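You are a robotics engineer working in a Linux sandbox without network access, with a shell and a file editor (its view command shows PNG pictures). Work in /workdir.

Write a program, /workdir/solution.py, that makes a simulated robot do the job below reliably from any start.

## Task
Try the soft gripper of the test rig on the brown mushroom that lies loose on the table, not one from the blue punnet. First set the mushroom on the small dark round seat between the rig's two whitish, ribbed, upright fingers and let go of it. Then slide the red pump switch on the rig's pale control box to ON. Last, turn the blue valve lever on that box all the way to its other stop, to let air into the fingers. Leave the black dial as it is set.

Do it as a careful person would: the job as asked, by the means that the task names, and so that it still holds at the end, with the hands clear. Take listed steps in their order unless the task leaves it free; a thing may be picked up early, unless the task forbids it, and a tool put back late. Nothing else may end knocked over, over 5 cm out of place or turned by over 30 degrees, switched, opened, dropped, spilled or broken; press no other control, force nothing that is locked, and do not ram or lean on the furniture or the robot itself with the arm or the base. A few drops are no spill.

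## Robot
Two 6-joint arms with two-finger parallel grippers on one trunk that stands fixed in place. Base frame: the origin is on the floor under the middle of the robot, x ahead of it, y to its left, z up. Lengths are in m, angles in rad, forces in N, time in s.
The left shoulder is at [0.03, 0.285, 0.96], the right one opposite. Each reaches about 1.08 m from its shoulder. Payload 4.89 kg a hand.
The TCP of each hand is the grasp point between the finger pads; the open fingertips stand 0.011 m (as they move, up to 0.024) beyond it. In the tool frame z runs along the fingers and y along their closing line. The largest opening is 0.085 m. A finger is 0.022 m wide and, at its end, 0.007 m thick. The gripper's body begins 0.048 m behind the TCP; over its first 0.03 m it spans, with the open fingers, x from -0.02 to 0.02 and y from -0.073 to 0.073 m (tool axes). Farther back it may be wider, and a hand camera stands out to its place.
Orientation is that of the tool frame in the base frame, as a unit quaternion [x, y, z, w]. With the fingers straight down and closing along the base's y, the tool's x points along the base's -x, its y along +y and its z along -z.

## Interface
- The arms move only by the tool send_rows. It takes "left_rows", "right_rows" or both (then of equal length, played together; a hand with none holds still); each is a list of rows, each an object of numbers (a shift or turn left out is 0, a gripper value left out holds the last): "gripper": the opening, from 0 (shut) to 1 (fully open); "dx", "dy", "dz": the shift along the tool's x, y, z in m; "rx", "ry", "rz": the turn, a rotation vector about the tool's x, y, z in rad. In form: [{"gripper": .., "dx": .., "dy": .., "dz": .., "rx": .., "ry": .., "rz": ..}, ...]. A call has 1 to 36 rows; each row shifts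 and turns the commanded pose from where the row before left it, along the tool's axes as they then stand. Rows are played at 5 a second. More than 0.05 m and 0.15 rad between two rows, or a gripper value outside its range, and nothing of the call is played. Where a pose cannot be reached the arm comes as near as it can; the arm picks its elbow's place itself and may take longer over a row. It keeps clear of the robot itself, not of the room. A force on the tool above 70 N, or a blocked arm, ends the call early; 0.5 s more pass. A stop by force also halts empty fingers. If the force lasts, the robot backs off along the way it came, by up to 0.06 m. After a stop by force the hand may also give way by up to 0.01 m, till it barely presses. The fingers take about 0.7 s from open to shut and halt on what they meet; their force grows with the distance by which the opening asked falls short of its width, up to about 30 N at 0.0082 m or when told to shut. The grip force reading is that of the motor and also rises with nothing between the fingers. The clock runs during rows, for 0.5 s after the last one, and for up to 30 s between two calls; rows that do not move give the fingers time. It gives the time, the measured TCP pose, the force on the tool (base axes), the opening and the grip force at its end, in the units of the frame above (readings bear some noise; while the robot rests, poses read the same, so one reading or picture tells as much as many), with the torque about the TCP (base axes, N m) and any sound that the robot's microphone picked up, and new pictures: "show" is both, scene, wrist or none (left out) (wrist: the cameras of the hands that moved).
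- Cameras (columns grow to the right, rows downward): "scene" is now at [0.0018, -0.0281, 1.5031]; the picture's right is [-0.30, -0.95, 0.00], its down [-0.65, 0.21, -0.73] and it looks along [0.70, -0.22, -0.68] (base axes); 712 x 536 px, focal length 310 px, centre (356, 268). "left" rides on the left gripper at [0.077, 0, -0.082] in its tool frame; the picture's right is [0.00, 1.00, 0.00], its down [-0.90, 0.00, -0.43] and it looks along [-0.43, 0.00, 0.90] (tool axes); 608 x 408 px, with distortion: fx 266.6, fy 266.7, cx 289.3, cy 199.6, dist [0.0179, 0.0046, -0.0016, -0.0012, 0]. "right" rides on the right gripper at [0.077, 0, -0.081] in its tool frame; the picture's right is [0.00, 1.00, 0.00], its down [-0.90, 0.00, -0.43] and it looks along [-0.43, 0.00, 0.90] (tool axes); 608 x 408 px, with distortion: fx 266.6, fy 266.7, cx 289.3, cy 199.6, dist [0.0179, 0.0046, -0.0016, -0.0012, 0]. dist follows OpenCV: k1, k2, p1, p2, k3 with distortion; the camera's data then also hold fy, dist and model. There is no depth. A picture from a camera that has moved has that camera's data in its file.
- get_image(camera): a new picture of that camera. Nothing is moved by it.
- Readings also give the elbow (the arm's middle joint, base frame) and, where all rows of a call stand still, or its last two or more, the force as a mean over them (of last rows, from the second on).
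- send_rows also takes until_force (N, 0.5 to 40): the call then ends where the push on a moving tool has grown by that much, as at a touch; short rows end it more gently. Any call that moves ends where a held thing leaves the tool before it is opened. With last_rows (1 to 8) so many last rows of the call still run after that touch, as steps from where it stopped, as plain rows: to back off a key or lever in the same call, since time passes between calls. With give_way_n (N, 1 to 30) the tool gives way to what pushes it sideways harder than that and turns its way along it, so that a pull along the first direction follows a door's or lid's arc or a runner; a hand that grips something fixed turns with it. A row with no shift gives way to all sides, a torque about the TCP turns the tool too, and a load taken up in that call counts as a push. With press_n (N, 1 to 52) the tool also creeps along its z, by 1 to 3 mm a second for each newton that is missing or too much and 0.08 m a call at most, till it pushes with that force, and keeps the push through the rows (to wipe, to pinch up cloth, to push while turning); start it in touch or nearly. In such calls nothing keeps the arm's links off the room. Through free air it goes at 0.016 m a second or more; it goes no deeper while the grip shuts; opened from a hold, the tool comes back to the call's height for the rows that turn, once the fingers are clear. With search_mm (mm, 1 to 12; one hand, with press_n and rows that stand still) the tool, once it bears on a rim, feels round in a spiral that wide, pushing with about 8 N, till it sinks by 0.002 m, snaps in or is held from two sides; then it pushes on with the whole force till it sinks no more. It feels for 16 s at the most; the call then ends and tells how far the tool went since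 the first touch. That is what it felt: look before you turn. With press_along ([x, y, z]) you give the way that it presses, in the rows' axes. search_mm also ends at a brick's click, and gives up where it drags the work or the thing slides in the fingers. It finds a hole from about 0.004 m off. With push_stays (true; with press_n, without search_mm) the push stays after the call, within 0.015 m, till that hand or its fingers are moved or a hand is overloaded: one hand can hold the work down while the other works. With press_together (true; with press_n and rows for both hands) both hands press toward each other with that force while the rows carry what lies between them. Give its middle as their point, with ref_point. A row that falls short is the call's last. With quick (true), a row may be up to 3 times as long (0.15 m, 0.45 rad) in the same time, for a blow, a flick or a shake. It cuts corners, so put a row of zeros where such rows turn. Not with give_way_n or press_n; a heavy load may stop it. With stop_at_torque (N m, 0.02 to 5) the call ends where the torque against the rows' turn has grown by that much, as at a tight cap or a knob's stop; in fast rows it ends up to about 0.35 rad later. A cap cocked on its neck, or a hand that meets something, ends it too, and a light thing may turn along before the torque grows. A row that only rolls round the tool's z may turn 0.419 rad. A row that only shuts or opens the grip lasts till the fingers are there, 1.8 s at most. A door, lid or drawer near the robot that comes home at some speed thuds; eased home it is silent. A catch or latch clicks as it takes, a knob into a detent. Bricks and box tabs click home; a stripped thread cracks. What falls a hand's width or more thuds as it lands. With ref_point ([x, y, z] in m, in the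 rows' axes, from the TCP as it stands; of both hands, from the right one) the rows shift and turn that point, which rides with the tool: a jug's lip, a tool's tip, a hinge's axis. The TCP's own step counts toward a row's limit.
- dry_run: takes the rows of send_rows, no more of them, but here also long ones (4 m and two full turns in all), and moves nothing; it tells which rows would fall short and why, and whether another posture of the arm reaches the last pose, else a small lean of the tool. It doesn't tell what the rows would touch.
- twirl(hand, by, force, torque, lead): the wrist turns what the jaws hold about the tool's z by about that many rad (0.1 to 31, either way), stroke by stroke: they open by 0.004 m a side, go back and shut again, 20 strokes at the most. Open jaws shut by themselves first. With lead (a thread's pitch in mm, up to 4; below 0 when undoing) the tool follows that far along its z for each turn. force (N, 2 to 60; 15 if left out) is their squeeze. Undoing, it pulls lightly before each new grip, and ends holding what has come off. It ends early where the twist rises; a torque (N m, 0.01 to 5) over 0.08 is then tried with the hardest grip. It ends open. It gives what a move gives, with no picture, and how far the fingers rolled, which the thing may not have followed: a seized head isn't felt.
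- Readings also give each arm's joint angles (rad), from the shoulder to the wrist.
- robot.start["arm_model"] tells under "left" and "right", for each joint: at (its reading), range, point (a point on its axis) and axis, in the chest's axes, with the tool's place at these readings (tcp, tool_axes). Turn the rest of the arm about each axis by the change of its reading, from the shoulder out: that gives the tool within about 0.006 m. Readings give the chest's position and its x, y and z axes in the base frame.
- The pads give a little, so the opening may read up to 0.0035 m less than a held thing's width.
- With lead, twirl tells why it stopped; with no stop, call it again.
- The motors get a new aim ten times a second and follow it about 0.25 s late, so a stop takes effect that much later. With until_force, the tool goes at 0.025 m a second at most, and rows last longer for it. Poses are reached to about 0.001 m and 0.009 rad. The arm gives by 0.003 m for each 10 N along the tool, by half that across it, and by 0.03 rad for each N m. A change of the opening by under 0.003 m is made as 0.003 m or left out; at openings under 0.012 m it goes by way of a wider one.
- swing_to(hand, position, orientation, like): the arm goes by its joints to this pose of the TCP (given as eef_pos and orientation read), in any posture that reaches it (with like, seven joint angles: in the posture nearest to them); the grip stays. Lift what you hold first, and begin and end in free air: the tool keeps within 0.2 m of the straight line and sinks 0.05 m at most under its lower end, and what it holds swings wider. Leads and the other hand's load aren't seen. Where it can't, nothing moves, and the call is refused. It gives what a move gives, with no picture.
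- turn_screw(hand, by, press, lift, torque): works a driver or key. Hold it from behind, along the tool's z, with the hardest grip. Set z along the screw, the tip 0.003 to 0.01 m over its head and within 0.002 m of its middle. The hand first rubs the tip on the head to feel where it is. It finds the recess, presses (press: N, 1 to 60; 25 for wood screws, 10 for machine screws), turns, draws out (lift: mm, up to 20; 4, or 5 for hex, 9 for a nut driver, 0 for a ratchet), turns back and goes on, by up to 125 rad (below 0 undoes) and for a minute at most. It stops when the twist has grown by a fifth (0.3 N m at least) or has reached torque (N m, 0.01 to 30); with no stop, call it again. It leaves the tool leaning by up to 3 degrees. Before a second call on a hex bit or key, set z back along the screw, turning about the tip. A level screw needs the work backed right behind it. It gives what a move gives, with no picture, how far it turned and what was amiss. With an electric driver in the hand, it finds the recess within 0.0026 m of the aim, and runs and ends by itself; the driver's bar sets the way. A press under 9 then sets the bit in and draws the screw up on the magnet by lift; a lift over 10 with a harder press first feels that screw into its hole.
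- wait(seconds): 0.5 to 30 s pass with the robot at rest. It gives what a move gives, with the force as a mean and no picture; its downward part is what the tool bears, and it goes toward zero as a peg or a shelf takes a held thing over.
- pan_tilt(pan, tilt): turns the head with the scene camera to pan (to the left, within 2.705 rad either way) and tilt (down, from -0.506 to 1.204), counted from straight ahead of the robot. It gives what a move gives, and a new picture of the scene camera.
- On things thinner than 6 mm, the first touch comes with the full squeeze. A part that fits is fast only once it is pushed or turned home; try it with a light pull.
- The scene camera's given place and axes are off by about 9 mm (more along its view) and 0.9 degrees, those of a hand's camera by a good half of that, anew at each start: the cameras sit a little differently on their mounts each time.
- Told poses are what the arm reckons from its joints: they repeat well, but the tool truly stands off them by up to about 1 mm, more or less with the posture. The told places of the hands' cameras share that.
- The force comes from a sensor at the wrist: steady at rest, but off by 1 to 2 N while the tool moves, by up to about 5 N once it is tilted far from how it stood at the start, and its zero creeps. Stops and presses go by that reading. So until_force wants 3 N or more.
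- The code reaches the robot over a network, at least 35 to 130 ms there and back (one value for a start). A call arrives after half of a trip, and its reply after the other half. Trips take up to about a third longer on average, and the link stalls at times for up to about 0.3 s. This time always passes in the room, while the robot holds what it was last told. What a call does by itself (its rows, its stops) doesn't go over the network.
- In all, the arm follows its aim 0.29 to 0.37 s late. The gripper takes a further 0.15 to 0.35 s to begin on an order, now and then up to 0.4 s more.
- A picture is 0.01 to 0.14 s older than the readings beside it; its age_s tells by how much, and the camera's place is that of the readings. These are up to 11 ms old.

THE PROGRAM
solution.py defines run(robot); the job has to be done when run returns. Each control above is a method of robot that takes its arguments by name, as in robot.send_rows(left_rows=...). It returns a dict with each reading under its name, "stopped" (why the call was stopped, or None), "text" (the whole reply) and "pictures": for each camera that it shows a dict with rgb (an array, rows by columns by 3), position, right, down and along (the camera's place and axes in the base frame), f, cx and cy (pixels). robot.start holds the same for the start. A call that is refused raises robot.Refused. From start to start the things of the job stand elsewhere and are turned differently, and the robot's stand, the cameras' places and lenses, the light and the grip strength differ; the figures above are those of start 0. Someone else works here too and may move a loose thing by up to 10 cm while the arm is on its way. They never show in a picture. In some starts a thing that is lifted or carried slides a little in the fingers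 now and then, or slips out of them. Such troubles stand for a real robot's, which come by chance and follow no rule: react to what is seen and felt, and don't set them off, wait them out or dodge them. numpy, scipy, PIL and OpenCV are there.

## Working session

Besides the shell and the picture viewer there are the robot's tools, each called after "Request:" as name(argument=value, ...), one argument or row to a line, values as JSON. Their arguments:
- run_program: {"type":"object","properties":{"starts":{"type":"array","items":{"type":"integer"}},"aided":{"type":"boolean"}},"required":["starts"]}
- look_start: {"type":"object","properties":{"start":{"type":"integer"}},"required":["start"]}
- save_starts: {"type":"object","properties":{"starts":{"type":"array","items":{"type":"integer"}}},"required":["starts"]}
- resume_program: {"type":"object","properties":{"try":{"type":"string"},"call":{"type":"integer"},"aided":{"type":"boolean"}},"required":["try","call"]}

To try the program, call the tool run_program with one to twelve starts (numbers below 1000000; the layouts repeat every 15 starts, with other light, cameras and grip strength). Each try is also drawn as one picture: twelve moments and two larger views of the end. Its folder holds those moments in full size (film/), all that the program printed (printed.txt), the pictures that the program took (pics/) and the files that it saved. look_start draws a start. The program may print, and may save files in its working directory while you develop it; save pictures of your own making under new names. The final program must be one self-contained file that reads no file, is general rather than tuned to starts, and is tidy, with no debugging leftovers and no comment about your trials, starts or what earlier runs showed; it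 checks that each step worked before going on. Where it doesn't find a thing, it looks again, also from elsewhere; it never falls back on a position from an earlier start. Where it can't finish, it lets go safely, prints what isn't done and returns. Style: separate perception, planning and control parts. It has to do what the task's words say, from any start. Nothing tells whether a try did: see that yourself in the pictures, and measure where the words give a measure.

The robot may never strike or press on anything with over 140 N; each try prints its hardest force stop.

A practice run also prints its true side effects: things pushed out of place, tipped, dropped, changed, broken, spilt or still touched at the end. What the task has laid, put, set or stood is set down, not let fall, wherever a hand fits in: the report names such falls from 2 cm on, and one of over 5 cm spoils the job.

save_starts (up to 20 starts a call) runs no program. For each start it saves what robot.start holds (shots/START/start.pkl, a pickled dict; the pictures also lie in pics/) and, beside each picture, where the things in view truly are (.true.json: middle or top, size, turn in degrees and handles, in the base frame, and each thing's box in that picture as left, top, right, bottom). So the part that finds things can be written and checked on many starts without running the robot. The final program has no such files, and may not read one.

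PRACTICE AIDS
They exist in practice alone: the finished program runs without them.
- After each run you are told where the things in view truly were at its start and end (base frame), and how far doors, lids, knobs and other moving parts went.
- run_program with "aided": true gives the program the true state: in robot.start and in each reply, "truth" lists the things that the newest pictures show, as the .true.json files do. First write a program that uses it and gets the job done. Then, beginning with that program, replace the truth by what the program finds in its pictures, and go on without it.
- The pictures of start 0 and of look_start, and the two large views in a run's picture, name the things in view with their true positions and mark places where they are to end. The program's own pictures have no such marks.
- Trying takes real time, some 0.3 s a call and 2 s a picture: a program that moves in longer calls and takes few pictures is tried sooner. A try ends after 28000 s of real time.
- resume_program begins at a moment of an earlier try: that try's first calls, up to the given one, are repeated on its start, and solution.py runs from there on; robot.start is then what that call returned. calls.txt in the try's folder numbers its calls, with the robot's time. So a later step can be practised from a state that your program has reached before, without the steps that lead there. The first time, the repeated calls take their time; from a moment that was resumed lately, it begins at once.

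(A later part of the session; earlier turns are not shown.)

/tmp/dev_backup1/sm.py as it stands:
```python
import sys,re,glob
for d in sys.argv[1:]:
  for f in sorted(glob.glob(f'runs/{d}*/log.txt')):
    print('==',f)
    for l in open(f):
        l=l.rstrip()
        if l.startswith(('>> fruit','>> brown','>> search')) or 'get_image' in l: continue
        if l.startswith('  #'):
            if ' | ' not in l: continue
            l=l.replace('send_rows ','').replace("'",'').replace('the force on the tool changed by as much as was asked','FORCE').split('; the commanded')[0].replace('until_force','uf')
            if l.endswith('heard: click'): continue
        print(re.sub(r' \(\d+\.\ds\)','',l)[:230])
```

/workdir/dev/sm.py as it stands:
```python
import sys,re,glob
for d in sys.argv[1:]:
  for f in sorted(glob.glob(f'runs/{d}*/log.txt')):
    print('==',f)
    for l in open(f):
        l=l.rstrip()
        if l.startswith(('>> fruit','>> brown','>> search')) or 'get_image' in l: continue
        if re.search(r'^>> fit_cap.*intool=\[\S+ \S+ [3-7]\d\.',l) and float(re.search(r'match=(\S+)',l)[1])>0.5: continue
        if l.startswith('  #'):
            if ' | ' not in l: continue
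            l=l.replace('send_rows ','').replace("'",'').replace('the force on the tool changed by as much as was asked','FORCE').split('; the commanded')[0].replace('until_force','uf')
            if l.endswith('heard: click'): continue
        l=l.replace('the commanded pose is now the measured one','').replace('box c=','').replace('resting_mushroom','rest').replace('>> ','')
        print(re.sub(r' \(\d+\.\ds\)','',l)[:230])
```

```bash
cd /workdir; cat dev/p0_head.py dev/p2_plan.py
```

```text
"""Try the soft-finger rig on the loose mushroom: seat it, switch the pump on, open the valve.

Parts: shapes (what the things look like), perception (pictures -> places),
planning (places -> paths), control (paths -> robot calls) and the job itself.

The rig frame has its origin on the table under the seat, x towards the control
box, y to the left and z up. Lengths are in m, angles in rad, forces in N.
"""
import copy
import itertools
from dataclasses import dataclass

import cv2
import numpy as np
from scipy import ndimage
from scipy.optimize import least_squares
from scipy.spatial.transform import Rotation


class Failure(Exception):
    """A step could not be done."""


# ======================================================================
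# Shapes
# ======================================================================

UP = np.array([0.0, 0.0, 1.0])
BENCH_HEIGHT = 0.80

SEAT_TOP, SEAT_RADIUS = 0.0545, 0.017
PANEL_TOP = 0.088
SWITCH_OFF, SWITCH_TRAVEL = np.array([0.162, 0.078]), 0.016
SWITCH_HALF, SWITCH_TOP = np.array([0.0065, 0.0087]), 0.105
DIAL, DIAL_TOP = np.array([0.168, 0.005]), 0.1095
VALVE_PIVOT, VALVE_TOP = np.array([0.178, -0.070]), 0.113
VALVE_VENT, VALVE_FILL = np.radians(130.0), np.radians(230.0)
LEVER_LENGTH, LEVER_HALF_WIDTH = 0.039, 0.0043

CAP_RADIUS, CAP_HALF_HEIGHT, CAP_CENTRE = 0.0238, 0.0157, 0.0228
STEM_RADIUS = 0.009
LYING_TILT = np.radians(52.0)

# Boxes (x0, x1, y0, y1, z0, z1) round what is bolted to the bench, in the rig frame.
FIXTURES = {
    "table": (-3.0, 3.0, -3.0, 3.0, -0.2, 0.0),
    "wall": (1.03, 1.5, -3.0, 3.0, 0.0, 2.0),
    "mats": (-0.070, 0.350, 0.180, 1.000, 0.0, 0.010),
    "plate": (-0.060, 0.245, -0.115, 0.115, 0.0, 0.009),
    "bar": (-0.020, 0.020, -0.069, 0.069, 0.0, 0.028),
    "seat": (-0.017, 0.017, -0.017, 0.017, 0.0, SEAT_TOP),
    "left finger": (-0.011, 0.011, 0.038, 0.056, 0.0, 0.121),
    "right finger": (-0.011, 0.011, -0.056, -0.038, 0.0, 0.121),
    "hose at the bar": (0.020, 0.058, -0.032, -0.016, 0.0, 0.028),
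    "hose bend": (0.055, 0.085, -0.066, -0.026, 0.0, 0.030),
    "hose at the box": (0.080, 0.120, -0.078, -0.055, 0.0, 0.035),
    "box": (0.118, 0.238, -0.110, 0.110, 0.0, PANEL_TOP),
    "switch": (0.155, 0.185, 0.070, 0.086, 0.0, SWITCH_TOP),
    "dial": (0.152, 0.184, -0.011, 0.021, 0.0, DIAL_TOP),
    "valve": (0.143, 0.190, -0.100, -0.040, 0.0, VALVE_TOP),
    "valve hub": (0.171, 0.187, -0.077, -0.063, 0.0, 0.103),
    "gauge": (0.211, 0.238, 0.011, 0.069, 0.0, 0.157),
    "display": (0.218, 0.238, -0.101, -0.021, 0.0, 0.148),
    "socket": (0.165, 0.265, -0.285, -0.165, 0.0, 0.175),
    "cord": (0.070, 0.200, -0.250, -0.110, 0.0, 0.090),
    "tester foot": (-0.280, -0.062, -0.252, -0.108, 0.0, 0.035),
    "tester": (-0.235, -0.070, -0.225, -0.138, 0.0, 0.350),
    "tester lever": (-0.135, -0.072, -0.255, -0.210, 0.22, 0.418),
}


def unit(v):
    return v / np.linalg.norm(v, axis=-1, keepdims=True)


def level(angle):
    """Horizontal unit vector(s) at this heading."""
    angle = np.asarray(angle, float)
    return np.stack([np.cos(angle), np.sin(angle), np.zeros_like(angle)], axis=-1)


def circle(count):
    return level(np.arange(count) * 2 * np.pi / count)


def turned(rotvec):
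    return Rotation.from_rotvec(rotvec).as_matrix()


def wrapped(angle):
    return (angle + np.pi) % (2 * np.pi) - np.pi


@dataclass
class Frame:
    """A rigid frame: its origin and its axes (columns) in the parent frame."""
    origin: np.ndarray
    axes: np.ndarray

    @classmethod
    def upright(cls, origin, heading):
        return cls(np.array(origin, float), turned(UP * heading))

    @property
    def heading(self):
        return float(np.arctan2(self.axes[1, 0], self.axes[0, 0]))

    def out(self, points):
        return np.asarray(points, float) @ self.axes.T + self.origin

    def into(self, points):
        return (np.asarray(points, float) - self.origin) @ self.axes


FULL_OPENING = 0.085
PAD_HALF_WIDTH, PAD_THICKNESS, PAD_LENGTH = 0.0108, 0.0069, 0.0375
HAND_CAMERA = np.array([0.077, 0.0, -0.082])


def tip_reach(opening):
    """How far the fingertips stand beyond the TCP; they swing forward as they shut."""
    return np.sqrt(0.0575 ** 2 - (opening / 2 - 0.0057) ** 2) - 0.0336


def hand_balls(opening):
    """Balls (x, y, z, radius) that cover the gripper and its camera, in the tool frame."""
    tip, half = tip_reach(opening), opening / 2
    balls = [(0, 0, -0.100, 0.042), (0, 0, -0.135, 0.044), (0.045, 0, -0.110, 0.025),
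             (0.082, 0.012, -0.095, 0.028), (0.082, -0.012, -0.095, 0.028)]
    for side in (-1, 1):
        for x in (-0.007, 0.0, 0.007):
            balls += [(x, side * (half + 0.0037), tip - back, 0.0045) for back in (0.004, 0.011)]
        for x in (-0.005, 0.005):
            balls += [(x, side * (half + 0.006), tip - back, 0.008) for back in (0.020, 0.031)]
        for x in (-0.008, 0.008):
            balls += [(x, side * (half + 0.009), tip - 0.046, 0.013),
                      (x, side * (half / 2 + 0.012), tip / 2 - 0.061, 0.014)]
        balls += [(0, side * (half + 0.024), tip - 0.052, 0.012),
                  (0, side * (half * 0.8 + 0.030), tip - 0.072, 0.013),
                  (0, side * (half * 0.6 + 0.034), tip - 0.095, 0.015)]
    return np.array(balls)


@dataclass
class Part:
    """A convex body that stands out in one colour channel; `shown` picks usable points of its outline."""
    corners: np.ndarray
    channel: str
    shown: object = None


def block(xs, ys, zs):
    return np.array(list(itertools.product(xs, ys, zs)), float)


def rounded_block(xs, ys, zs, chamfer=0.0012):
    spans, inset = np.array([xs, ys, zs], float), np.array([chamfer, -chamfer])
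    return np.vstack([block(*(spans + np.outer(1 - keep, inset))) for keep in np.eye(3)])


def drum(centre, radius, zs):
    rim = np.r_[centre, 0.0] + radius * circle(36)
    return np.vstack([rim + z * UP for z in zs])


def pad_part(side):
    """A pad of the open gripper; its own camera sees the tip and the far inner edge against the room."""
    half, tip = FULL_OPENING / 2, tip_reach(FULL_OPENING)
    ys = side * half, side * (half + PAD_THICKNESS)
    pad = [block((inset - PAD_HALF_WIDTH, PAD_HALF_WIDTH - inset), ys, (tip - PAD_LENGTH, tip - back))
           for inset, back in ((0.0, 0.004), (0.0012, 0.0012), (0.004, 0.0))]
    return Part(np.vstack(pad), "dark", lambda p: (p[:, 2] > tip - 0.007)
                | ((p[:, 0] < -0.01) & (p[:, 2] > tip - 0.034) & (np.abs(p[:, 1]) < half + 0.001)))


PADS = [pad_part(-1), pad_part(1)]
RIG_PARTS = [
    Part(drum((0.0, 0.0), SEAT_RADIUS, (SEAT_TOP - 0.0025, SEAT_TOP + 0.0005)), "dark"),
    Part(np.vstack([drum(DIAL, 0.0168, (PANEL_TOP, PANEL_TOP + 0.003)), drum(DIAL, 0.0132, [DIAL_TOP])]), "dark"),
    Part(block((-0.0592, 0.245), (-0.1136, 0.1136), (0.0, 0.0085)), "blue", lambda p: p[:, 0] < 0.11),
]
SWITCH = Part(rounded_block(*np.outer(SWITCH_HALF, (-1, 1)), (PANEL_TOP, SWITCH_TOP)), "red")
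LEVER = Part(rounded_block((0.0, LEVER_LENGTH), (-LEVER_HALF_WIDTH, LEVER_HALF_WIDTH), (0.095, VALVE_TOP)), "blue",
             lambda p: p[:, 0] > 0.016)
CAP = Part(np.vstack([drum((0.0, 0.0), CAP_RADIUS * np.cos(a), [CAP_HALF_HEIGHT * np.sin(a)])
                      for a in np.linspace(-1.5, 1.5, 17)]), "red")


def switch_frame(rig, travel):
    return Frame(rig.out([SWITCH_OFF[0] + travel, SWITCH_OFF[1], 0.0]), rig.axes)


def lever_frame(rig, angle):
    return Frame.upright(rig.out([*VALVE_PIVOT, 0.0]), rig.heading + angle)


def ground_under(point, rig, margin=0.0):
    """The height over the table of the nearest fixture under a point."""
    x, y, z = rig.into(point)
    return max([z1 for x0, x1, y0, y1, _, z1 in FIXTURES.values()
                if x0 - margin < x < x1 + margin and y0 - margin < y < y1 + margin and z1 < z], default=0.0)


@dataclass
class Mushroom:
    """The middle of the cap, and the direction from the stem to the cap."""
    centre: np.ndarray
    axis: np.ndarray

    @property
    def frame(self):
        across = unit(np.cross(self.axis, np.eye(3)[np.abs(self.axis).argmin()]))
        return Frame(self.centre, np.c_[across, np.cross(self.axis, across), self.axis])

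    @property
    def stands(self):
        return abs(self.axis[2]) > 0.9

    def extent(self, directions):
        """How far the mushroom reaches from the middle of its cap in these directions."""
        along = directions @ self.axis
        across = np.sqrt(np.maximum(1 - along ** 2, 0))
        return np.maximum(np.hypot(CAP_RADIUS * across, CAP_HALF_HEIGHT * along),
                          STEM_RADIUS * across - CAP_CENTRE * along)

    def into(self, frame):
        return Mushroom(frame.into(self.centre), self.axis @ frame.axes)

    def out_of(self, frame):
        return Mushroom(frame.out(self.centre), frame.axes @ self.axis)

# ======================================================================
# Planning
# ======================================================================
# A pose is the vector (x, y, z, spin, pitch, roll) of the TCP: fingers down, leant
# by pitch (away from the hand camera) and roll, then turned by spin about the vertical.

FINGERS_DOWN = np.diag([-1.0, 1.0, -1.0])
POSE_WEIGHTS = np.array([1.0, 1.0, 1.0, 0.12, 0.25, 0.25])


def pose_axes(poses):
    poses = np.asarray(poses, float)
    lean = np.stack([poses[..., 5], -poses[..., 4], np.zeros_like(poses[..., 4])], axis=-1)
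    return turned(poses[..., 3:4] * UP) @ turned(lean) @ FINGERS_DOWN


def shifted(pose, shift):
    return pose + np.r_[shift, 0.0, 0.0, 0.0]


def subdivided(corners, step):
    """Poses along a polyline, at most `step` apart."""
    poses = [corners[0]]
    for a, b in zip(corners[:-1], corners[1:]):
        count = int(np.linalg.norm((b - a) * POSE_WEIGHTS) / step) + 2
        poses.extend(np.linspace(a, b, count)[1:])
    return np.array(poses)


class Arm:
    """Closed-form kinematics of one arm, in its elbow-up posture."""

    UPPER_ARM, FOREARM, WRIST, FLANGE_TO_TCP = 0.425, 0.392, 0.100, 0.242
    SHOULDER_OFFSET, ELBOW_OFFSET, WRIST_OFFSET = 0.138, 0.007, 0.134
    LIMITS = np.array([[-1.6, 1.6], [-1.0, 1.7], [0.28, 2.70], [-0.9, 3.3], [0.45, 2.69], [-2.95, 2.95]])

    def __init__(self, name, start):
        self.name = name
        self.side = 1.0 if name == "left" else -1.0
        self.base = np.array(start["chest position"]) + start["arm_model"][name]["point"][0]
        self.park = np.array([0.40, self.side * 0.52, 1.33, 0.0, 0.0, 0.0])

    def bearing(self, point):
        return float(np.arctan2(point[1] - self.base[1], point[0] - self.base[0]))

    def solve(self, poses):
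        """For each pose: the joint angles, whether they exist, and the links as capsules."""
        axes = pose_axes(poses)
        tool_x, tool_z = axes[:, :, 0], axes[:, :, 2]
        centre = poses[:, :3] - self.FLANGE_TO_TCP * tool_z
        away = centre - self.base
        radius = np.hypot(away[:, 0], away[:, 1])
        pan = np.arctan2(away[:, 1], away[:, 0]) + self.side * np.arcsin(self.WRIST_OFFSET / np.maximum(radius, 0.14))
        ahead, across = level(pan), level(pan + np.pi / 2)
        inward = -self.side * across
        wrist_axis = unit(np.cross(tool_z, across) + 1e-9)
        wrist = centre - self.WRIST * wrist_axis
        out, high = np.sum((wrist - self.base) * ahead, axis=1), wrist[:, 2] - self.base[2]
        bend = (out ** 2 + high ** 2 - self.UPPER_ARM ** 2 - self.FOREARM ** 2) / (2 * self.UPPER_ARM * self.FOREARM)
        bend = np.arccos(np.clip(bend, -1, 1))
        lift = np.arctan2(out, high) - np.arctan2(self.FOREARM * np.sin(bend),
                                                  self.UPPER_ARM + self.FOREARM * np.cos(bend))
        nod = lift + bend + np.arctan2(wrist_axis[:, 2], np.sum(wrist_axis * ahead, axis=1))
        sway = np.arccos(np.clip(np.sum(tool_z * inward, axis=1), -1, 1))
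        twist = np.arctan2(np.sum(tool_x * np.cross(tool_z, wrist_axis), axis=1), -np.sum(tool_x * wrist_axis, axis=1))
        twist = poses[:, 3] - pan + wrapped(twist - poses[:, 3] + pan)
        joints = np.stack([-self.side * pan, lift, bend, nod, sway, self.side * twist], axis=1)
        exists = np.all((joints > self.LIMITS[:, 0]) & (joints < self.LIMITS[:, 1]), axis=1) & (radius > 0.21)
        elbow = self.base + self.UPPER_ARM * (np.sin(lift)[:, None] * ahead + np.cos(lift)[:, None] * UP)
        forearm_end = wrist - (self.WRIST_OFFSET - self.ELBOW_OFFSET) * inward
        links = [(self.base + self.SHOULDER_OFFSET * inward, elbow + self.SHOULDER_OFFSET * inward, 0.056, 11),
                 (elbow, elbow + 0.15 * inward, 0.066, 4),
                 (elbow + self.ELBOW_OFFSET * inward, forearm_end, 0.046, 12),
                 (forearm_end - 0.02 * inward, wrist, 0.046, 5),
                 (wrist - 0.025 * wrist_axis, centre, 0.046, 4),
                 (centre - 0.025 * tool_z, centre + 0.08 * tool_z, 0.046, 4)]
        return joints, exists, links

    @staticmethod
    def link_balls(links):
        centres = np.concatenate([np.linspace(a, b, count, axis=1) for a, b, _, count in links], axis=1)
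        return centres, np.concatenate([np.full(count, radius) for _, _, radius, count in links])

    def pose_of(self, tool, joints):
        """The pose vector of a measured tool frame."""
        tool_z = tool.axes[:, 2]
        hinge = np.cross(-UP, tool_z)
        lean = hinge * np.arctan2(np.linalg.norm(hinge), -tool_z[2]) / max(np.linalg.norm(hinge), 1e-9)
        spin = Frame(tool.origin, turned(-lean) @ tool.axes @ FINGERS_DOWN).heading
        rough = self.side * (joints[6] - joints[0])
        spin = rough + wrapped(spin - rough)
        lean = turned(-spin * UP) @ lean
        return np.r_[tool.origin, spin, -lean[1], lean[0]]


class Space:
    """The room in which one arm may move with a given opening of its hand."""

    LINK_MARGIN = 0.012

    def __init__(self, arm, rig, balls, opening, ignore=()):
        self.arm, self.rig = arm, rig
        self.balls = np.reshape(balls, (-1, 4))
        self.hand = hand_balls(opening)
        boxes = np.array([box for name, box in FIXTURES.items() if name not in ignore]).reshape(-1, 3, 2)
        self.middles, self.halves = boxes.mean(axis=2), (boxes[:, :, 1] - boxes[:, :, 0]) / 2

    def holding(self, load):
        space = copy.copy(self)
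        space.hand = np.vstack([hand_balls(2 * CAP_RADIUS), load.balls()])
        return space

    def gaps(self, poses):
        """The gap between the robot and each obstacle at each pose; -1 where it is out of reach."""
        poses = np.atleast_2d(poses)
        _, exists, links = self.arm.solve(poses)
        centres, radii = self.arm.link_balls(links)
        hand = poses[:, None, :3] + self.hand[:, :3] @ pose_axes(poses).transpose(0, 2, 1)
        centres = np.concatenate([centres, hand], axis=1)
        radii = np.r_[radii + self.LINK_MARGIN, self.hand[:, 3]]
        local = self.rig.into(centres)
        distances = [np.linalg.norm(np.maximum(np.abs(local - middle) - half, 0), axis=2)
                     for middle, half in zip(self.middles, self.halves)]
        distances += [np.linalg.norm(centres - ball[:3], axis=2) - ball[3] for ball in self.balls]
        return np.where(exists[:, None], (np.array(distances) - radii).min(axis=2).T, -1.0)

    def best_paths(self, paths, costs, count=1, needed=0.003, roomy=0.02):
        """(cost, index) of the cheapest free paths; tight gaps and a stretched elbow add to the cost."""
        if not len(paths):
            return []
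        joints, exists, _ = self.arm.solve(paths.reshape(-1, 6))
        slack = np.minimum(joints - self.arm.LIMITS[:, 0], self.arm.LIMITS[:, 1] - joints).reshape(len(paths), -1)
        costs = costs + 0.5 * np.maximum(1 - slack.min(axis=1) / 0.35, 0) ** 2
        order = [k for k in np.argsort(costs) if exists.reshape(len(paths), -1)[k].all()]
        found = []
        for first in range(0, len(order), 40):
            batch = order[first:first + 40]
            if len(found) == count and found[-1][0] <= costs[batch[0]]:
                break
            gaps = self.gaps(paths[batch].reshape(-1, 6)).reshape(len(batch), paths.shape[1], -1).min(axis=1)
            totals = costs[batch] + np.sum(np.maximum(1 - gaps / roomy, 0) ** 2, axis=1)
            found = sorted(found + [(t, k) for t, k, g in zip(totals, batch, gaps) if g.min() >= needed])[:count]
        return found

    def route(self, start, goal, margin, spread=(0.15, 0.15, 0.2, 0.5, 0.3, 0.3)):
        """Corners of a free path (two random trees, then pulled taut), or None.

        The margin to an obstacle shrinks towards an end that is itself nearer to it.
        `spread` tells how far the path may stray from the straight line.
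        """
        ends = np.array([start, goal])
        end_gaps = np.maximum(self.gaps(ends), -0.02)
        margins = np.minimum(margin, end_gaps.max(axis=0) - 0.007)

        def free(a, b):
            poses = subdivided([a, b], 0.008)
            distance = np.linalg.norm((poses[:, None] - ends) * POSE_WEIGHTS, axis=2)[..., None]
            needed = np.minimum(margins, (end_gaps - 0.002 + 0.15 * np.maximum(distance - 0.02, 0)).min(axis=1))
            return np.all((self.gaps(poses) >= needed) | (distance[:, 0] < 0.004))

        if free(start, goal):
            return [start, goal]
        rng = np.random.default_rng(0)
        trees = [[start]], [[goal]]
        for attempt in range(300):
            noise = rng.normal(size=6) * spread * min(0.15 + attempt / 50, 1.5)
            noise[2] = abs(noise[2])
            sample = start + rng.random() * (goal - start) + noise
            if not free(sample, sample):
                continue
            joined = []
            for tree in trees:
                branch = min(tree, key=lambda b: np.linalg.norm((b[-1] - sample) * POSE_WEIGHTS))
                if free(branch[-1], sample):
                    tree.append(branch + [sample])
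                    joined.append(branch)
            if len(joined) == 2:
                path = self.shortened(joined[0] + [sample] + joined[1][::-1], free)
                for _ in range(2):
                    path = self.shortened(subdivided(path[::-1], 0.04), free)
                return path
        return None

    @staticmethod
    def shortened(corners, free):
        path, at = [corners[0]], 0
        while at < len(corners) - 1:
            at = next(k for k in range(len(corners) - 1, at, -1) if k == at + 1 or free(corners[at], corners[k]))
            path.append(corners[at])
        return path


def orientations(step, most_pitch, most_roll):
    """A grid of (spin, pitch, roll)."""
    counts = [round(most / step) for most in (4.5, most_pitch, most_roll)]
    return step * block(*(range(-count, count + 1) for count in counts))


def lean_cost(turns):
    return turns[:, 1] ** 2 + 1.5 * turns[:, 2] ** 2


def paths_through(places, turns):
    """Paths (path, corner, pose) that each keep one orientation; `places` has one array of points per corner."""
    return np.stack([np.c_[np.broadcast_to(place, turns.shape), turns] for place in places], axis=1)


# The part of a hand camera's picture that the fingers leave free, as slopes x/z and y/z in the tool frame.
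VIEW_MIDDLE, VIEW_HALF = np.array([-0.22, 0.0]), np.array([0.33, 0.75])


def plan_views(space, pose, points, distance, earlier=()):
    """Poses, best first, from which the hand camera sees these points from a new direction."""
    turns = np.tile(orientations(0.3, 0.9, 0.6), (2, 1))
    distances = np.repeat([distance, 1.3 * distance], len(turns) // 2)[:, None]
    axes, target = pose_axes(np.c_[np.zeros_like(turns), turns]), np.mean(points, axis=0)
    eyes = target - distances * (axes @ unit(np.r_[VIEW_MIDDLE, 1.0]))
    sights = (points - eyes[:, None]) @ axes
    outside = np.maximum(np.abs(sights[..., :2] / sights[..., 2:] - VIEW_MIDDLE) - VIEW_HALF, 0).max(axis=(1, 2))
    costs = 0.5 * lean_cost(turns) + 0.05 * np.abs(turns[:, 0] - pose[3]) + distances[:, 0] / distance
    costs += 5 * (outside + [sight_blocked(eye, points, space.rig).mean() for eye in eyes])
    for picture in earlier:
        apart = np.linalg.norm(unit(eyes - target) - unit(picture.camera().origin - target), axis=1)
        costs += 2 * np.maximum(1 - apart / 0.45, 0)
    paths = paths_through([eyes - axes @ HAND_CAMERA], turns)
    return [paths[k, 0] for _, k in space.best_paths(paths, costs, count=4, needed=0.025, roomy=0.07)]


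WORK_OPENING = 0.072
CARRY_HEIGHT = 0.016
HOVER = 0.06
SAFE_TILT = np.radians(12.0)


@dataclass
class Load:
    """The mushroom in the tool frame, and the direction that has to point up when it is set down."""
    mushroom: Mushroom
    up: np.ndarray

    def balls(self):
        cap = self.mushroom.frame.out((CAP_RADIUS - CAP_HALF_HEIGHT) * circle(6))
        stem = self.mushroom.centre + (STEM_RADIUS - CAP_CENTRE) * self.mushroom.axis
        return np.vstack([np.c_[cap, np.full(6, CAP_HALF_HEIGHT)], np.r_[stem, STEM_RADIUS]])

    def moved(self, shift, turn):
        rotation = turned(turn)
        return Load(Mushroom(self.mushroom.centre + shift, rotation @ self.mushroom.axis), rotation @ self.up)


@dataclass
class Grasp:
    """The poses over and round the mushroom, and what the hand then holds."""
    cost: float
    hover: np.ndarray
    pose: np.ndarray
    load: Load


def way_back(axes):
    """The direction in which the open hand draws back from the mushroom."""
    return unit(UP - 2 * axes[..., 2])


def righting_lean(up):
    """The (pitch, roll) at which these tool-frame directions point straight up."""
    hinge = np.cross(up @ FINGERS_DOWN, UP)
    lean = unit(hinge + 1e-12) * np.arccos(np.clip(-up[..., 2:], -1, 1))
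    return np.stack([-lean[..., 1], lean[..., 0]], axis=-1)


def grasp_poses(mushroom, turns):
    """Poses with the pads either side of the cap, as deep as the surface under it allows."""
    axes = pose_axes(np.c_[np.zeros_like(turns), turns])
    tool_x, tool_y, tool_z = axes.transpose(2, 0, 1)
    droop = PAD_HALF_WIDTH * np.abs(tool_x[:, 2]) + (CAP_RADIUS + PAD_THICKNESS) * np.abs(tool_y[:, 2])
    depth = np.clip((mushroom.extent(-UP) - 0.0035 - droop) / -tool_z[:, 2], 0.007, 0.017)
    off_centre = (mushroom.extent(tool_y) - mushroom.extent(-tool_y)) / 2
    places = mushroom.centre + (depth - tip_reach(2 * CAP_RADIUS))[:, None] * tool_z + off_centre[:, None] * tool_y
    return np.c_[places, turns]


def plan_grasps(space, mushroom, new_up, most_lean, count):
    """The best grasps with which a lean of the hand up to `most_lean` turns the direction `new_up` upwards."""
    turns = orientations(0.1, 1.0, 0.3)
    axes = pose_axes(np.c_[np.zeros_like(turns), turns])
    up = new_up @ axes
    lean = np.linalg.norm(righting_lean(up), axis=1)
    turns, axes, up, lean = (values[lean <= most_lean] for values in (turns, axes, up, lean))
    poses = grasp_poses(mushroom, turns)
    paths = paths_through([poses[:, :3] + share * HOVER * way_back(axes) for share in (1.0, 0.5, 0.0)]
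                          + [poses[:, :3] + 0.02 * UP], turns)
    costs = 0.6 * lean_cost(turns) + lean ** 2 + 4 * (axes[:, :, 1] @ mushroom.axis) ** 2
    costs += 0.01 * np.abs(turns[:, 0] - space.arm.bearing(mushroom.centre))
    return [Grasp(cost, paths[k, 0], poses[k], Load(mushroom.into(Frame(poses[k, :3], axes[k])), up[k]))
            for cost, k in space.best_paths(paths, costs, count)]


def plan_landings(space, load, spot, spin, spins):
    """(cost, pose), best first, for setting the load on a spot and drawing the open hand back."""
    turns = np.c_[spins, np.tile(righting_lean(load.up), (len(spins), 1))]
    axes = pose_axes(np.c_[np.zeros_like(turns), turns])
    places = spot + load.mushroom.extent(-load.up) * UP - axes @ load.mushroom.centre
    paths = paths_through([places + share * HOVER * way_back(axes) for share in (0.0, 0.25, 0.5, 1.0)]
                          + [places + CARRY_HEIGHT * UP], turns)
    return [(cost, paths[k, 0]) for cost, k in space.best_paths(paths, 0.03 * np.abs(spins - spin), count=20)]


def replan_landing(space, load, spot, pose):
    """The pose near `pose` that sets the load on a spot as straight as the room allows, or None."""
    up_now = UP @ pose_axes(pose)
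    for share in (0.0, 0.5, 1.0):
        up = unit(load.up + share * (up_now - load.up))
        found = plan_landings(space, Load(load.mushroom, up), spot, pose[3], pose[3] + np.linspace(-0.15, 0.15, 5))
        if found and up @ load.up > np.cos(SAFE_TILT):
            return found[0][1]
    return None


# Ways from the table up to the seat, in the rig frame: where the climb begins and where it ends.
RAMPS = [((-0.10, 0.0), (-0.06, 0.0)), ((-0.10, 0.05), (-0.05, 0.015)), ((-0.10, -0.04), (-0.05, -0.015)),
         ((-0.10, 0.11), (-0.04, 0.012)), ((-0.13, 0.0), (-0.07, 0.0))]


def plan_ramp(space, pose):
    """Corners that lead up to a pose over the seat, or None; a pose elsewhere needs no ramp."""
    if np.linalg.norm(space.rig.into(pose[:3])[:2]) > 0.04:
        return [pose]
    ramps = ([shifted(pose, space.rig.axes @ [*foot, -SEAT_TOP]), shifted(pose, space.rig.axes @ [*top, 0.0]), pose]
             for foot, top in RAMPS)
    return next((ramp for ramp in ramps if space.gaps(subdivided(ramp, 0.01)).min() > 0.003), None)


def plan_put(space, load, spot, spin):
    """(cost, pose) for the end of a carry to a spot, or None."""
    for cost, landing in plan_landings(space, load, spot, spin, np.arange(-4.5, 4.5, 0.075)):
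        above = shifted(landing, CARRY_HEIGHT * UP)
        if plan_ramp(space.holding(load), above):
            return cost, above
    return None


def plan_carry(space, start, goal, may_rise):
    """A path that keeps the load low over the bench, or None; it goes over things only if it may and must."""
    near = np.linalg.norm((goal - start)[:3]) < 0.04
    down, up = ([end] if near else plan_ramp(space, end) or [end] for end in (start, goal))
    for rise in (0.0, 0.06) if may_rise else (0.0,):
        path = space.route(down[0], up[0], 0.016, spread=(0.1, 0.1, rise, 0.5, 0.0, 0.0))
        if path:
            return down[:0:-1] + path + up[1:]
    return None


def plan_transfer(space, mushroom, new_up, spots, most_lean, may_rise=False):
    """(cost, (grasp, spot)) for setting the mushroom, `new_up` upwards, on the first spot it can go to, or None."""
    grasps = plan_grasps(space, mushroom, new_up, most_lean, 16)
    for spot in spots:
        puts = [(grasp, plan_put(space, grasp.load, spot, grasp.pose[3])) for grasp in grasps]
        options = [(grasp.cost + put[0], grasp, put[1]) for grasp, put in puts if put]
        for cost, grasp, end in sorted(options, key=lambda option: option[0])[:2]:
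            if plan_carry(space.holding(grasp.load), shifted(grasp.pose, CARRY_HEIGHT * UP), end, may_rise):
                return cost, (grasp, spot)
    return None


def relay_spots(rig):
    """Places on the bench in front of the rig where the mushroom can be set down and taken anew."""
    return rig.out([(-0.12, 0.06, 0.0), (-0.12, 0.15, 0.0), (-0.18, 0.02, 0.0), (-0.19, 0.11, 0.0)])


@dataclass
class Stroke:
    """How a control is pushed, in the rig frame: the face that is pushed, from its start to beyond its stop."""
    fixture: str
    points: np.ndarray
    directions: np.ndarray
    width: tuple
    top: float


def switch_stroke(travel):
    travels = np.r_[travel - 0.006, np.linspace(travel, SWITCH_TRAVEL, 3) - 0.003, SWITCH_TRAVEL + 0.005]
    points = np.r_[SWITCH_OFF, 0.0] + np.outer(travels - SWITCH_HALF[0], level(0.0))
    return Stroke("switch", points, level(0 * travels), (-SWITCH_HALF[1], SWITCH_HALF[1]), SWITCH_TOP)


def valve_stroke(angle, radius=0.027):
    angles = np.r_[angle, np.linspace(angle, VALVE_FILL, 8) - 0.003 / radius, VALVE_FILL]
    lead = np.r_[-0.006, np.zeros(8), 0.006] - LEVER_HALF_WIDTH
    directions = level(angles + np.pi / 2)
    points = np.r_[VALVE_PIVOT, 0.0] + radius * level(angles) + lead[:, None] * directions
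    return Stroke("valve", points, directions, (radius - LEVER_LENGTH + 0.001, radius), VALVE_TOP)


def plan_push(space, stroke):
    """(cost, path) for pushing a control with the shut fingertips, or None.

    The path: over the start, the start, the stroke, beyond the stop, backed off, lifted.
    """
    rig, turns = space.rig, orientations(0.15, 0.9, 0.6)
    points, directions = rig.out(stroke.points), stroke.directions @ rig.axes.T
    turns = turns[space.arm.solve(np.c_[np.tile(points[0] + stroke.top * UP, (len(turns), 1)), turns])[1]]
    axes = pose_axes(np.c_[np.zeros_like(turns), turns])
    tips = block(np.linspace(-1, 1, 7) * PAD_HALF_WIDTH, np.linspace(-0.007, 0.007, 5),
                 tip_reach(0.0) - np.arange(0.0, 0.031, 0.003)) @ axes.transpose(0, 2, 1)
    height = PANEL_TOP + 0.005 - tips[..., 2].min(axis=1)
    low = tips[..., 2] + height[:, None] < stroke.top
    middle = np.sum(tips * low[..., None], axis=1) / low.sum(axis=1)[:, None] * [1, 1, 0]
    tips -= middle[:, None]
    places = []
    for point, direction in zip(points, directions):
        aside = tips @ np.cross(UP, direction)
        lead = np.where(low & (aside > stroke.width[0]) & (aside < stroke.width[1]), tips @ direction, 0).max(axis=1)
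        places.append(point - lead[:, None] * direction - middle + height[:, None] * UP)
    backed = places[-2] - 0.002 * directions[-1]
    lift = 0.03 * unit(2 * UP - axes[:, :, 2])
    paths = paths_through([places[0] + lift, *places, backed, backed + lift], turns)
    askew = np.sin(2 * (turns[:, 0] - np.arctan2(directions[-1, 1], directions[-1, 0]))) ** 2
    found = space.best_paths(paths, np.sqrt(lean_cost(turns)) + 0.1 * askew, needed=0.002, roomy=0.015)
    return (found[0][0], paths[found[0][1]]) if found else None
```

```bash
cd /workdir; ls runs/011_start28 runs/011_start28/film; cat runs/011_start28/printed.txt | head -50; python3 dev/sm.py 011_start28 | head -120
```

```text
runs/011_start28:
calls.txt
film
film.png
log.txt
pics
printed.txt
shots.pkl
solution.py

runs/011_start28/film:
00_0s.png
01_18s.png
02_52s.png
03_82s.png
04_107s.png
05_140s.png
06_181s.png
07_228s.png
08_290s.png
09_381s.png
10_484s.png
11_591s.png
Looking again: the mushroom is no longer where it was.
Looking again: the fingers met nothing.
Looking again: the fingers met nothing.
Looking again: the fingers met nothing.
Looking again: the fingers met nothing.
Looking again: the fingers met nothing.
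Looking again: the fingers met nothing.
Done: the mushroom is on the seat, the pump is on and the valve is open.
== runs/011_start28/log.txt
measure_rig [0.6687 0.031  0.8012] -135.35 err [0.7 -1.0 1.2] -0.35 mount [0.2 -1.9 -3.6 -6.9 2.7 -3.2] match 0.93
rest [1.0203 0.0277 0.8199] tilt=0 az=-118 match=0.58 intool=[30.9 -2.2 124.0] true c=[1.023, 0.027, 0.819] tilt=0
rest [1.0204 0.0281 0.8197] tilt=0 az=-78 match=0.80 intool=[31.9 -1.1 124.2] true c=[1.023, 0.027, 0.819] tilt=0
fit_cap [1.0204 0.0281 0.8197] tilt=0 az=-78 match=0.00 intool=[-15.0 -0.3 61.6] true c=[0.948, -0.027, 0.818] tilt=51
!! Looking again: the mushroom is no longer where it was.
rest [ 0.9455 -0.0275  0.8206] tilt=52 az=26 match=0.74 intool=[31.1 0.1 124.4] true c=[0.948, -0.027, 0.818] tilt=51
fit_cap [ 0.9459 -0.0282  0.8203] tilt=52 az=26 match=0.80 intool=[-0.1 1.1 5.8] true c=[0.948, -0.027, 0.818] tilt=51
  #42 {right_rows: 3} t=90.0 p=[0.9469, -0.0291, 0.8282] F=[-1.0, 0.1, 0.3] w=0.0527 g=0.1 | stopped in row 3 (right hand): the held thing left the tool
  #44 {right_rows: 3} t=93.7 p=[0.9466, -0.029, 0.8285] F=[-1.4, 0.4, 0.3] w=0.0415 g=2.5 | stopped in row 3 (right hand): the held thing left the tool
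!! Looking again: the fingers met nothing.
rest [ 0.9491 -0.027   0.817 ] tilt=52 az=35 match=0.54 intool=[30.8 2.3 127.0] true c=[0.949, -0.028, 0.818] tilt=51
rest [ 0.9478 -0.0267  0.8175] tilt=54 az=25 match=0.89 intool=[31.7 -1.0 128.3] true c=[0.949, -0.028, 0.818] tilt=51
fit_cap [ 0.9541 -0.0264  0.8175] tilt=54 az=29 match=0.48 intool=[-0.9 0.7 6.5] true c=[0.949, -0.028, 0.818] tilt=51
  #70 {right_rows: 3} t=139.6 p=[0.9543, -0.0269, 0.825] F=[-1.0, 0.5, 0.5] w=0.0413 g=1.3 | stopped in row 3 (right hand): the held thing left the tool
!! Looking again: the fingers met nothing.
rest [ 0.948  -0.0312  0.8187] tilt=52 az=19 match=0.49 intool=[31.1 -0.6 125.5] true c=[0.95, -0.029, 0.818] tilt=51
rest [ 0.9469 -0.0299  0.8193] tilt=56 az=23 match=0.90 intool=[31.0 1.2 125.8] true c=[0.95, -0.029, 0.818] tilt=51
fit_cap [ 0.9522 -0.0297  0.8191] tilt=56 az=30 match=0.49 intool=[-2.9 0.8 7.9] true c=[0.95, -0.029, 0.818] tilt=51
!! Looking again: the fingers met nothing.
rest [ 0.9494 -0.0328  0.8194] tilt=52 az=30 match=0.47 intool=[30.6 -1.5 125.4] true c=[0.951, -0.031, 0.818] tilt=51
rest [ 0.9485 -0.0319  0.8174] tilt=55 az=25 match=0.85 intool=[32.2 -0.9 128.1] true c=[0.951, -0.031, 0.818] tilt=51
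fit_cap [ 0.9558 -0.0286  0.8173] tilt=56 az=27 match=0.51 intool=[-1.9 1.8 7.2] true c=[0.951, -0.031, 0.818] tilt=51
!! Looking again: the fingers met nothing.
rest [ 0.9503 -0.0344  0.8193] tilt=52 az=29 match=0.46 intool=[33.8 -3.3 124.8] true c=[0.951, -0.032, 0.818] tilt=51
rest [ 0.9489 -0.0328  0.8187] tilt=55 az=24 match=0.89 intool=[30.9 0.5 126.3] true c=[0.951, -0.032, 0.818] tilt=51
fit_cap [ 0.9546 -0.0316  0.8185] tilt=55 az=30 match=0.51 intool=[-0.7 1.3 6.5] true c=[0.951, -0.032, 0.818] tilt=51
!! Looking again: the fingers met nothing.
rest [ 0.951  -0.0363  0.8185] tilt=52 az=23 match=0.51 intool=[31.4 -1.9 125.3] true c=[0.952, -0.034, 0.818] tilt=51
rest [ 0.9497 -0.0347  0.8185] tilt=55 az=24 match=0.87 intool=[30.2 0.6 125.7] true c=[0.952, -0.034, 0.818] tilt=51
fit_cap [ 0.9557 -0.0329  0.8184] tilt=55 az=28 match=0.51 intool=[-2.0 1.6 6.8] true c=[0.952, -0.034, 0.818] tilt=51
!! Looking again: the fingers met nothing.
rest [ 0.9519 -0.0379  0.819 ] tilt=52 az=25 match=0.49 intool=[29.4 -2.3 125.1] true c=[0.953, -0.036, 0.818] tilt=51
rest [ 0.951  -0.0366  0.8182] tilt=54 az=26 match=0.86 intool=[29.4 2.5 125.1] true c=[0.953, -0.036, 0.818] tilt=51
fit_cap [ 0.9571 -0.0343  0.8181] tilt=54 az=27 match=0.52 intool=[-3.0 0.1 7.5] true c=[0.953, -0.036, 0.818] tilt=51
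fit_cap [ 0.9632 -0.0318  0.8153] tilt=69 az=24 match=0.73 intool=[-8.1 -0.8 13.6] true c=[0.954, -0.037, 0.818] tilt=51
fit_cap [0.7982 0.079  0.8335] tilt=72 az=68 match=0.76 intool=[-10.4 -0.3 15.7] true c=[0.795, 0.066, 0.838] tilt=51
rest [0.7959 0.0647 0.8178] tilt=52 az=61 match=0.59 intool=[30.8 0.9 127.1] true c=[0.795, 0.066, 0.818] tilt=51
rest [0.7956 0.0666 0.8138] tilt=52 az=-124 match=0.59 intool=[28.1 -2.9 130.5] true c=[0.795, 0.066, 0.818] tilt=51
rest [0.7913 0.0637 0.8221] tilt=52 az=84 match=0.50 intool=[28.5 3.0 123.3] true c=[0.795, 0.066, 0.818] tilt=51
rest [0.7955 0.0649 0.8225] tilt=180 az=-52 match=0.44 intool=[34.7 -2.2 128.6] true c=[0.795, 0.066, 0.818] tilt=51
rest [0.7943 0.064  0.816 ] tilt=52 az=74 match=0.62 intool=[31.5 0.4 128.1] true c=[0.795, 0.066, 0.818] tilt=51
fit_cap [0.7918 0.0632 0.8161] tilt=52 az=44 match=0.64 intool=[0.5 0.6 6.6] true c=[0.795, 0.066, 0.818] tilt=51
  #244 {right_rows: 3} t=441.6 p=[0.7925, 0.0662, 0.8257] F=[-0.4, -0.6, 0.6] w=0.0415 g=2.7 | stopped in row 3 (right hand): the held thing left the tool
fit_cap [0.7918 0.0671 0.82  ] tilt=55 az=32 match=0.86 intool=[3.3 0.5 3.2] true c=[0.794, 0.066, 0.818] tilt=51
fit_cap [0.7935 0.071  0.8427] tilt=40 az=8 match=0.90 intool=[4.0 0.2 2.6] true c=[0.796, 0.073, 0.84] tilt=5
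  #253 {right_rows: 22, uf: 3} t=462.5 p=[0.7975, 0.0675, 0.8272] F=[0.4, 0.8, 1.7] w=0.0413 g=1.4 | stopped in row 22 (right hand): FORCE
rest [0.7981 0.0735 0.8222] tilt=0 az=38 match=0.55 intool=[32.7 -1.2 120.8] true c=[0.8, 0.074, 0.819] tilt=0
rest [0.7994 0.0721 0.818 ] tilt=0 az=10 match=0.62 intool=[31.6 0.5 126.2] true c=[0.8, 0.074, 0.819] tilt=0
fit_cap [0.8018 0.0722 0.8179] tilt=0 az=60 match=0.37 intool=[-0.4 -1.0 3.4] true c=[0.8, 0.074, 0.819] tilt=0
fit_cap [0.7999 0.073  0.8193] tilt=19 az=48 match=0.90 intool=[0.9 0.2 2.1] true c=[0.8, 0.074, 0.819] tilt=0
fit_cap [0.667  0.0306 0.8911] tilt=18 az=21 match=0.98 intool=[-0.3 -0.0 3.1] true c=[0.667, 0.032, 0.892] tilt=0
rest [0.664  0.0306 0.8756] tilt=22 az=-16 match=0.83 intool=[30.3 -0.6 123.3] true c=[0.666, 0.032, 0.873] tilt=0
  #300 {right_rows: 16, uf: 5} t=548.5 p=[0.6102, -0.1366, 0.9182] F=[0.4, 0.1, 0.3] w=0.0 g=23.2 | stopped in row 10 (right hand): FORCE
read_switch 14.5 match 0.79 true 0.016
  #309 {right_rows: 17, uf: 5} t=576.4 p=[0.5071, -0.0167, 0.9181] F=[1.7, -0.7, 0.5] w=0.0 g=23.5 | heard: click | stopped in row 11 (right hand): FORCE
read_valve 52.0 match 0.95 true 50.0
fit_cap [0.6669 0.0317 0.8753] tilt=0 az=174 match=0.49 intool=[33.1 -1.7 123.1] true c=[0.666, 0.032, 0.873] tilt=0
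!! Done: the mushroom is on the seat, the pump is on and the valve is open.
```

```bash
cd /workdir; cat dev/build.sh; ls dev; cat dev/lg.sh; cat dev/logbot.py 2>/dev/null; cat dev/hooks.py 2>/dev/null
```

```text
cd /workdir/dev; if [ "$1" = final ]; then cat p0_head.py p1_see.py p2_plan.py p3_ctrl.py p4_job.py; else cat p0_head.py p1_see.py p2_plan.py p3_ctrl.py p4_job.py logbot.py hooks.py; fi > ../solution.py; python3 -m py_compile ../solution.py; wc -l ../solution.py
ba0.py
base.py
build.sh
e1.py
e2.py
e3.py
ed.py
fitcap.py
fitmodel.py
hooks.py
lg.sh
lib.py
logbot.py
mont.py
p0_head.py
p1_see.py
p2_plan.py
p3_ctrl.py
p4_job.py
sm.py
t1.py
t10.py
t11.py
t12.py
t13.py
t14.py
t15.py
t16.py
t2.py
t3.py
t4.py
t5.py
t6.py
t7.py
t8.py
t9.py
util.py
grep -v "get_image\| wait " runs/$1/log.txt | sed "s/send_rows //; s/_rows'//; s/'//g; s/until_force/uf/" | cut -c1-${2:-190}


def _log(s):
    open('log.txt','a').write(s+'\n')
_print=print
def print(*a): _log('!! '+' '.join(map(str,a))); _print(*a)

class LogRobot:
    """dev only: logs each call, stores pictures with readings and truth"""
    STD=('eef_pos','orientation','contact_force','ft_torque','gripper_width','grip_force','joint angles','elbow','mean force')
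    def __init__(s,r):
        s.r=r; s.start=r.start; s.Refused=r.Refused; s.T={}; s.n=0; s.last=dict(r.start); s.shots=[]; s.note(r.start)
    def note(s,rep):
        s.last.update(rep)
        for t in rep.get('truth',[]) or []: s.T[t['name']]=t
        for c,p in (rep.get('pictures') or {}).items():
            s.shots.append(dict(n=s.n,cam=c,readings={k:v for k,v in s.last.items() if k not in('pictures','truth','text')},truth=dict(s.T)))
            import pickle
            pickle.dump(s.shots,open('shots.pkl','wb'))
    def __getattr__(s,name):
        def call(**kw):
            rep=getattr(s.r,name)(**kw); s.n+=1; s.note(rep)
            hs=[h for h in('left','right') if h+'_rows' in kw]
            if hs: s.hs=hs
            o=f'  #{s.n} {name} '+str({k:(len(v) if k.endswith('t_rows') else v) for k,v in kw.items()})
            if 'time' in rep:
                o+=f" t={rep['time']}"
                for h in s.__dict__.get('hs',[]): o+=f" p={rep[h+'_eef_pos']} F={rep[h+'_contact_force']} w={rep[h+'_gripper_width']} g={rep[h+'_grip_force']}"
            if name!='get_image':
                ex=[l for l in rep['text'].split('\n') if not l.split(':')[0].endswith(s.STD) and not l.startswith(('time','chest','head pan')) and 'joints allow' not in l]
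                if ex: o+=' | '+' | '.join(ex)
            _log(o); return rep
        return call

# ---- dev hooks
import time as _time
_R=[None]
def _T(n): return _R[0].T.get(n)
def _f(v,k=1000): return '['+' '.join(f'{x*k:.1f}' for x in np.ravel(v))+']'
def _true_mush():
    m=_T('brown mushroom'); return f"true c={m['centre']} tilt={m['tilt']}" if m else ''
def _wrap(name,fmt):
    f=globals()[name]
    def g(*a,**k):
        _D[0]+=1; t=_time.time()
        try: r=f(*a,**k)
        finally: _D[0]-=1
        if _D[0]==0: _log(f'>> {name} {fmt(r,*a,**k)} ({_time.time()-t:.1f}s)')
        return r
    globals()[name]=g
_D=[0]
def _rigerr(rig):
    se=_T('seat between the soft fingers')
    return f"{rig.origin.round(4)} {np.degrees(rig.heading):.2f}"+(f" err {_f(rig.out([0,0,0.053])-se['top'])} {np.degrees(wrapped(rig.heading-np.radians(se['yaw']+90))):.2f}" if se else '')
_wrap('search_rig',lambda r,*a,**k:_rigerr(r[0])+f' score {r[1]:.2f}')
_wrap('measure_rig',lambda r,*a:_rigerr(r[0])+f' mount {_f(r[1])} match {r[2]:.2f}')
def _mf(r,pics,*a):
    m=r[0]; return f"box c={(m.centre-0.0038*m.axis).round(4)} tilt={np.degrees(np.arccos(np.clip(m.axis[2],-1,1))):.0f} az={np.degrees(np.arctan2(m.axis[1],m.axis[0])):.0f} match={r[1]:.2f} intool={_f(pics[-1].tool.into(m.centre))} "+_true_mush()
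_wrap('fit_cap',_mf); _wrap('resting_mushroom',_mf)
_wrap('brown_spots',lambda r,*a:str(np.round(r,3).tolist())); _wrap('fruit_balls',lambda r,*a:str(np.round(r,3).tolist()))
_wrap('read_switch',lambda r,*a:f"{r[0]*1000:.1f} match {r[1]:.2f} true {(_T('air pump switch') or {}).get('now')}")
_wrap('read_valve',lambda r,*a:f"{np.degrees(r[0])-180:.1f} match {r[1]:.2f} true {(_T('air valve') or {}).get('now')}")
_run=run
def run(robot):
    _R[0]=LogRobot(robot); _run(_R[0])
```

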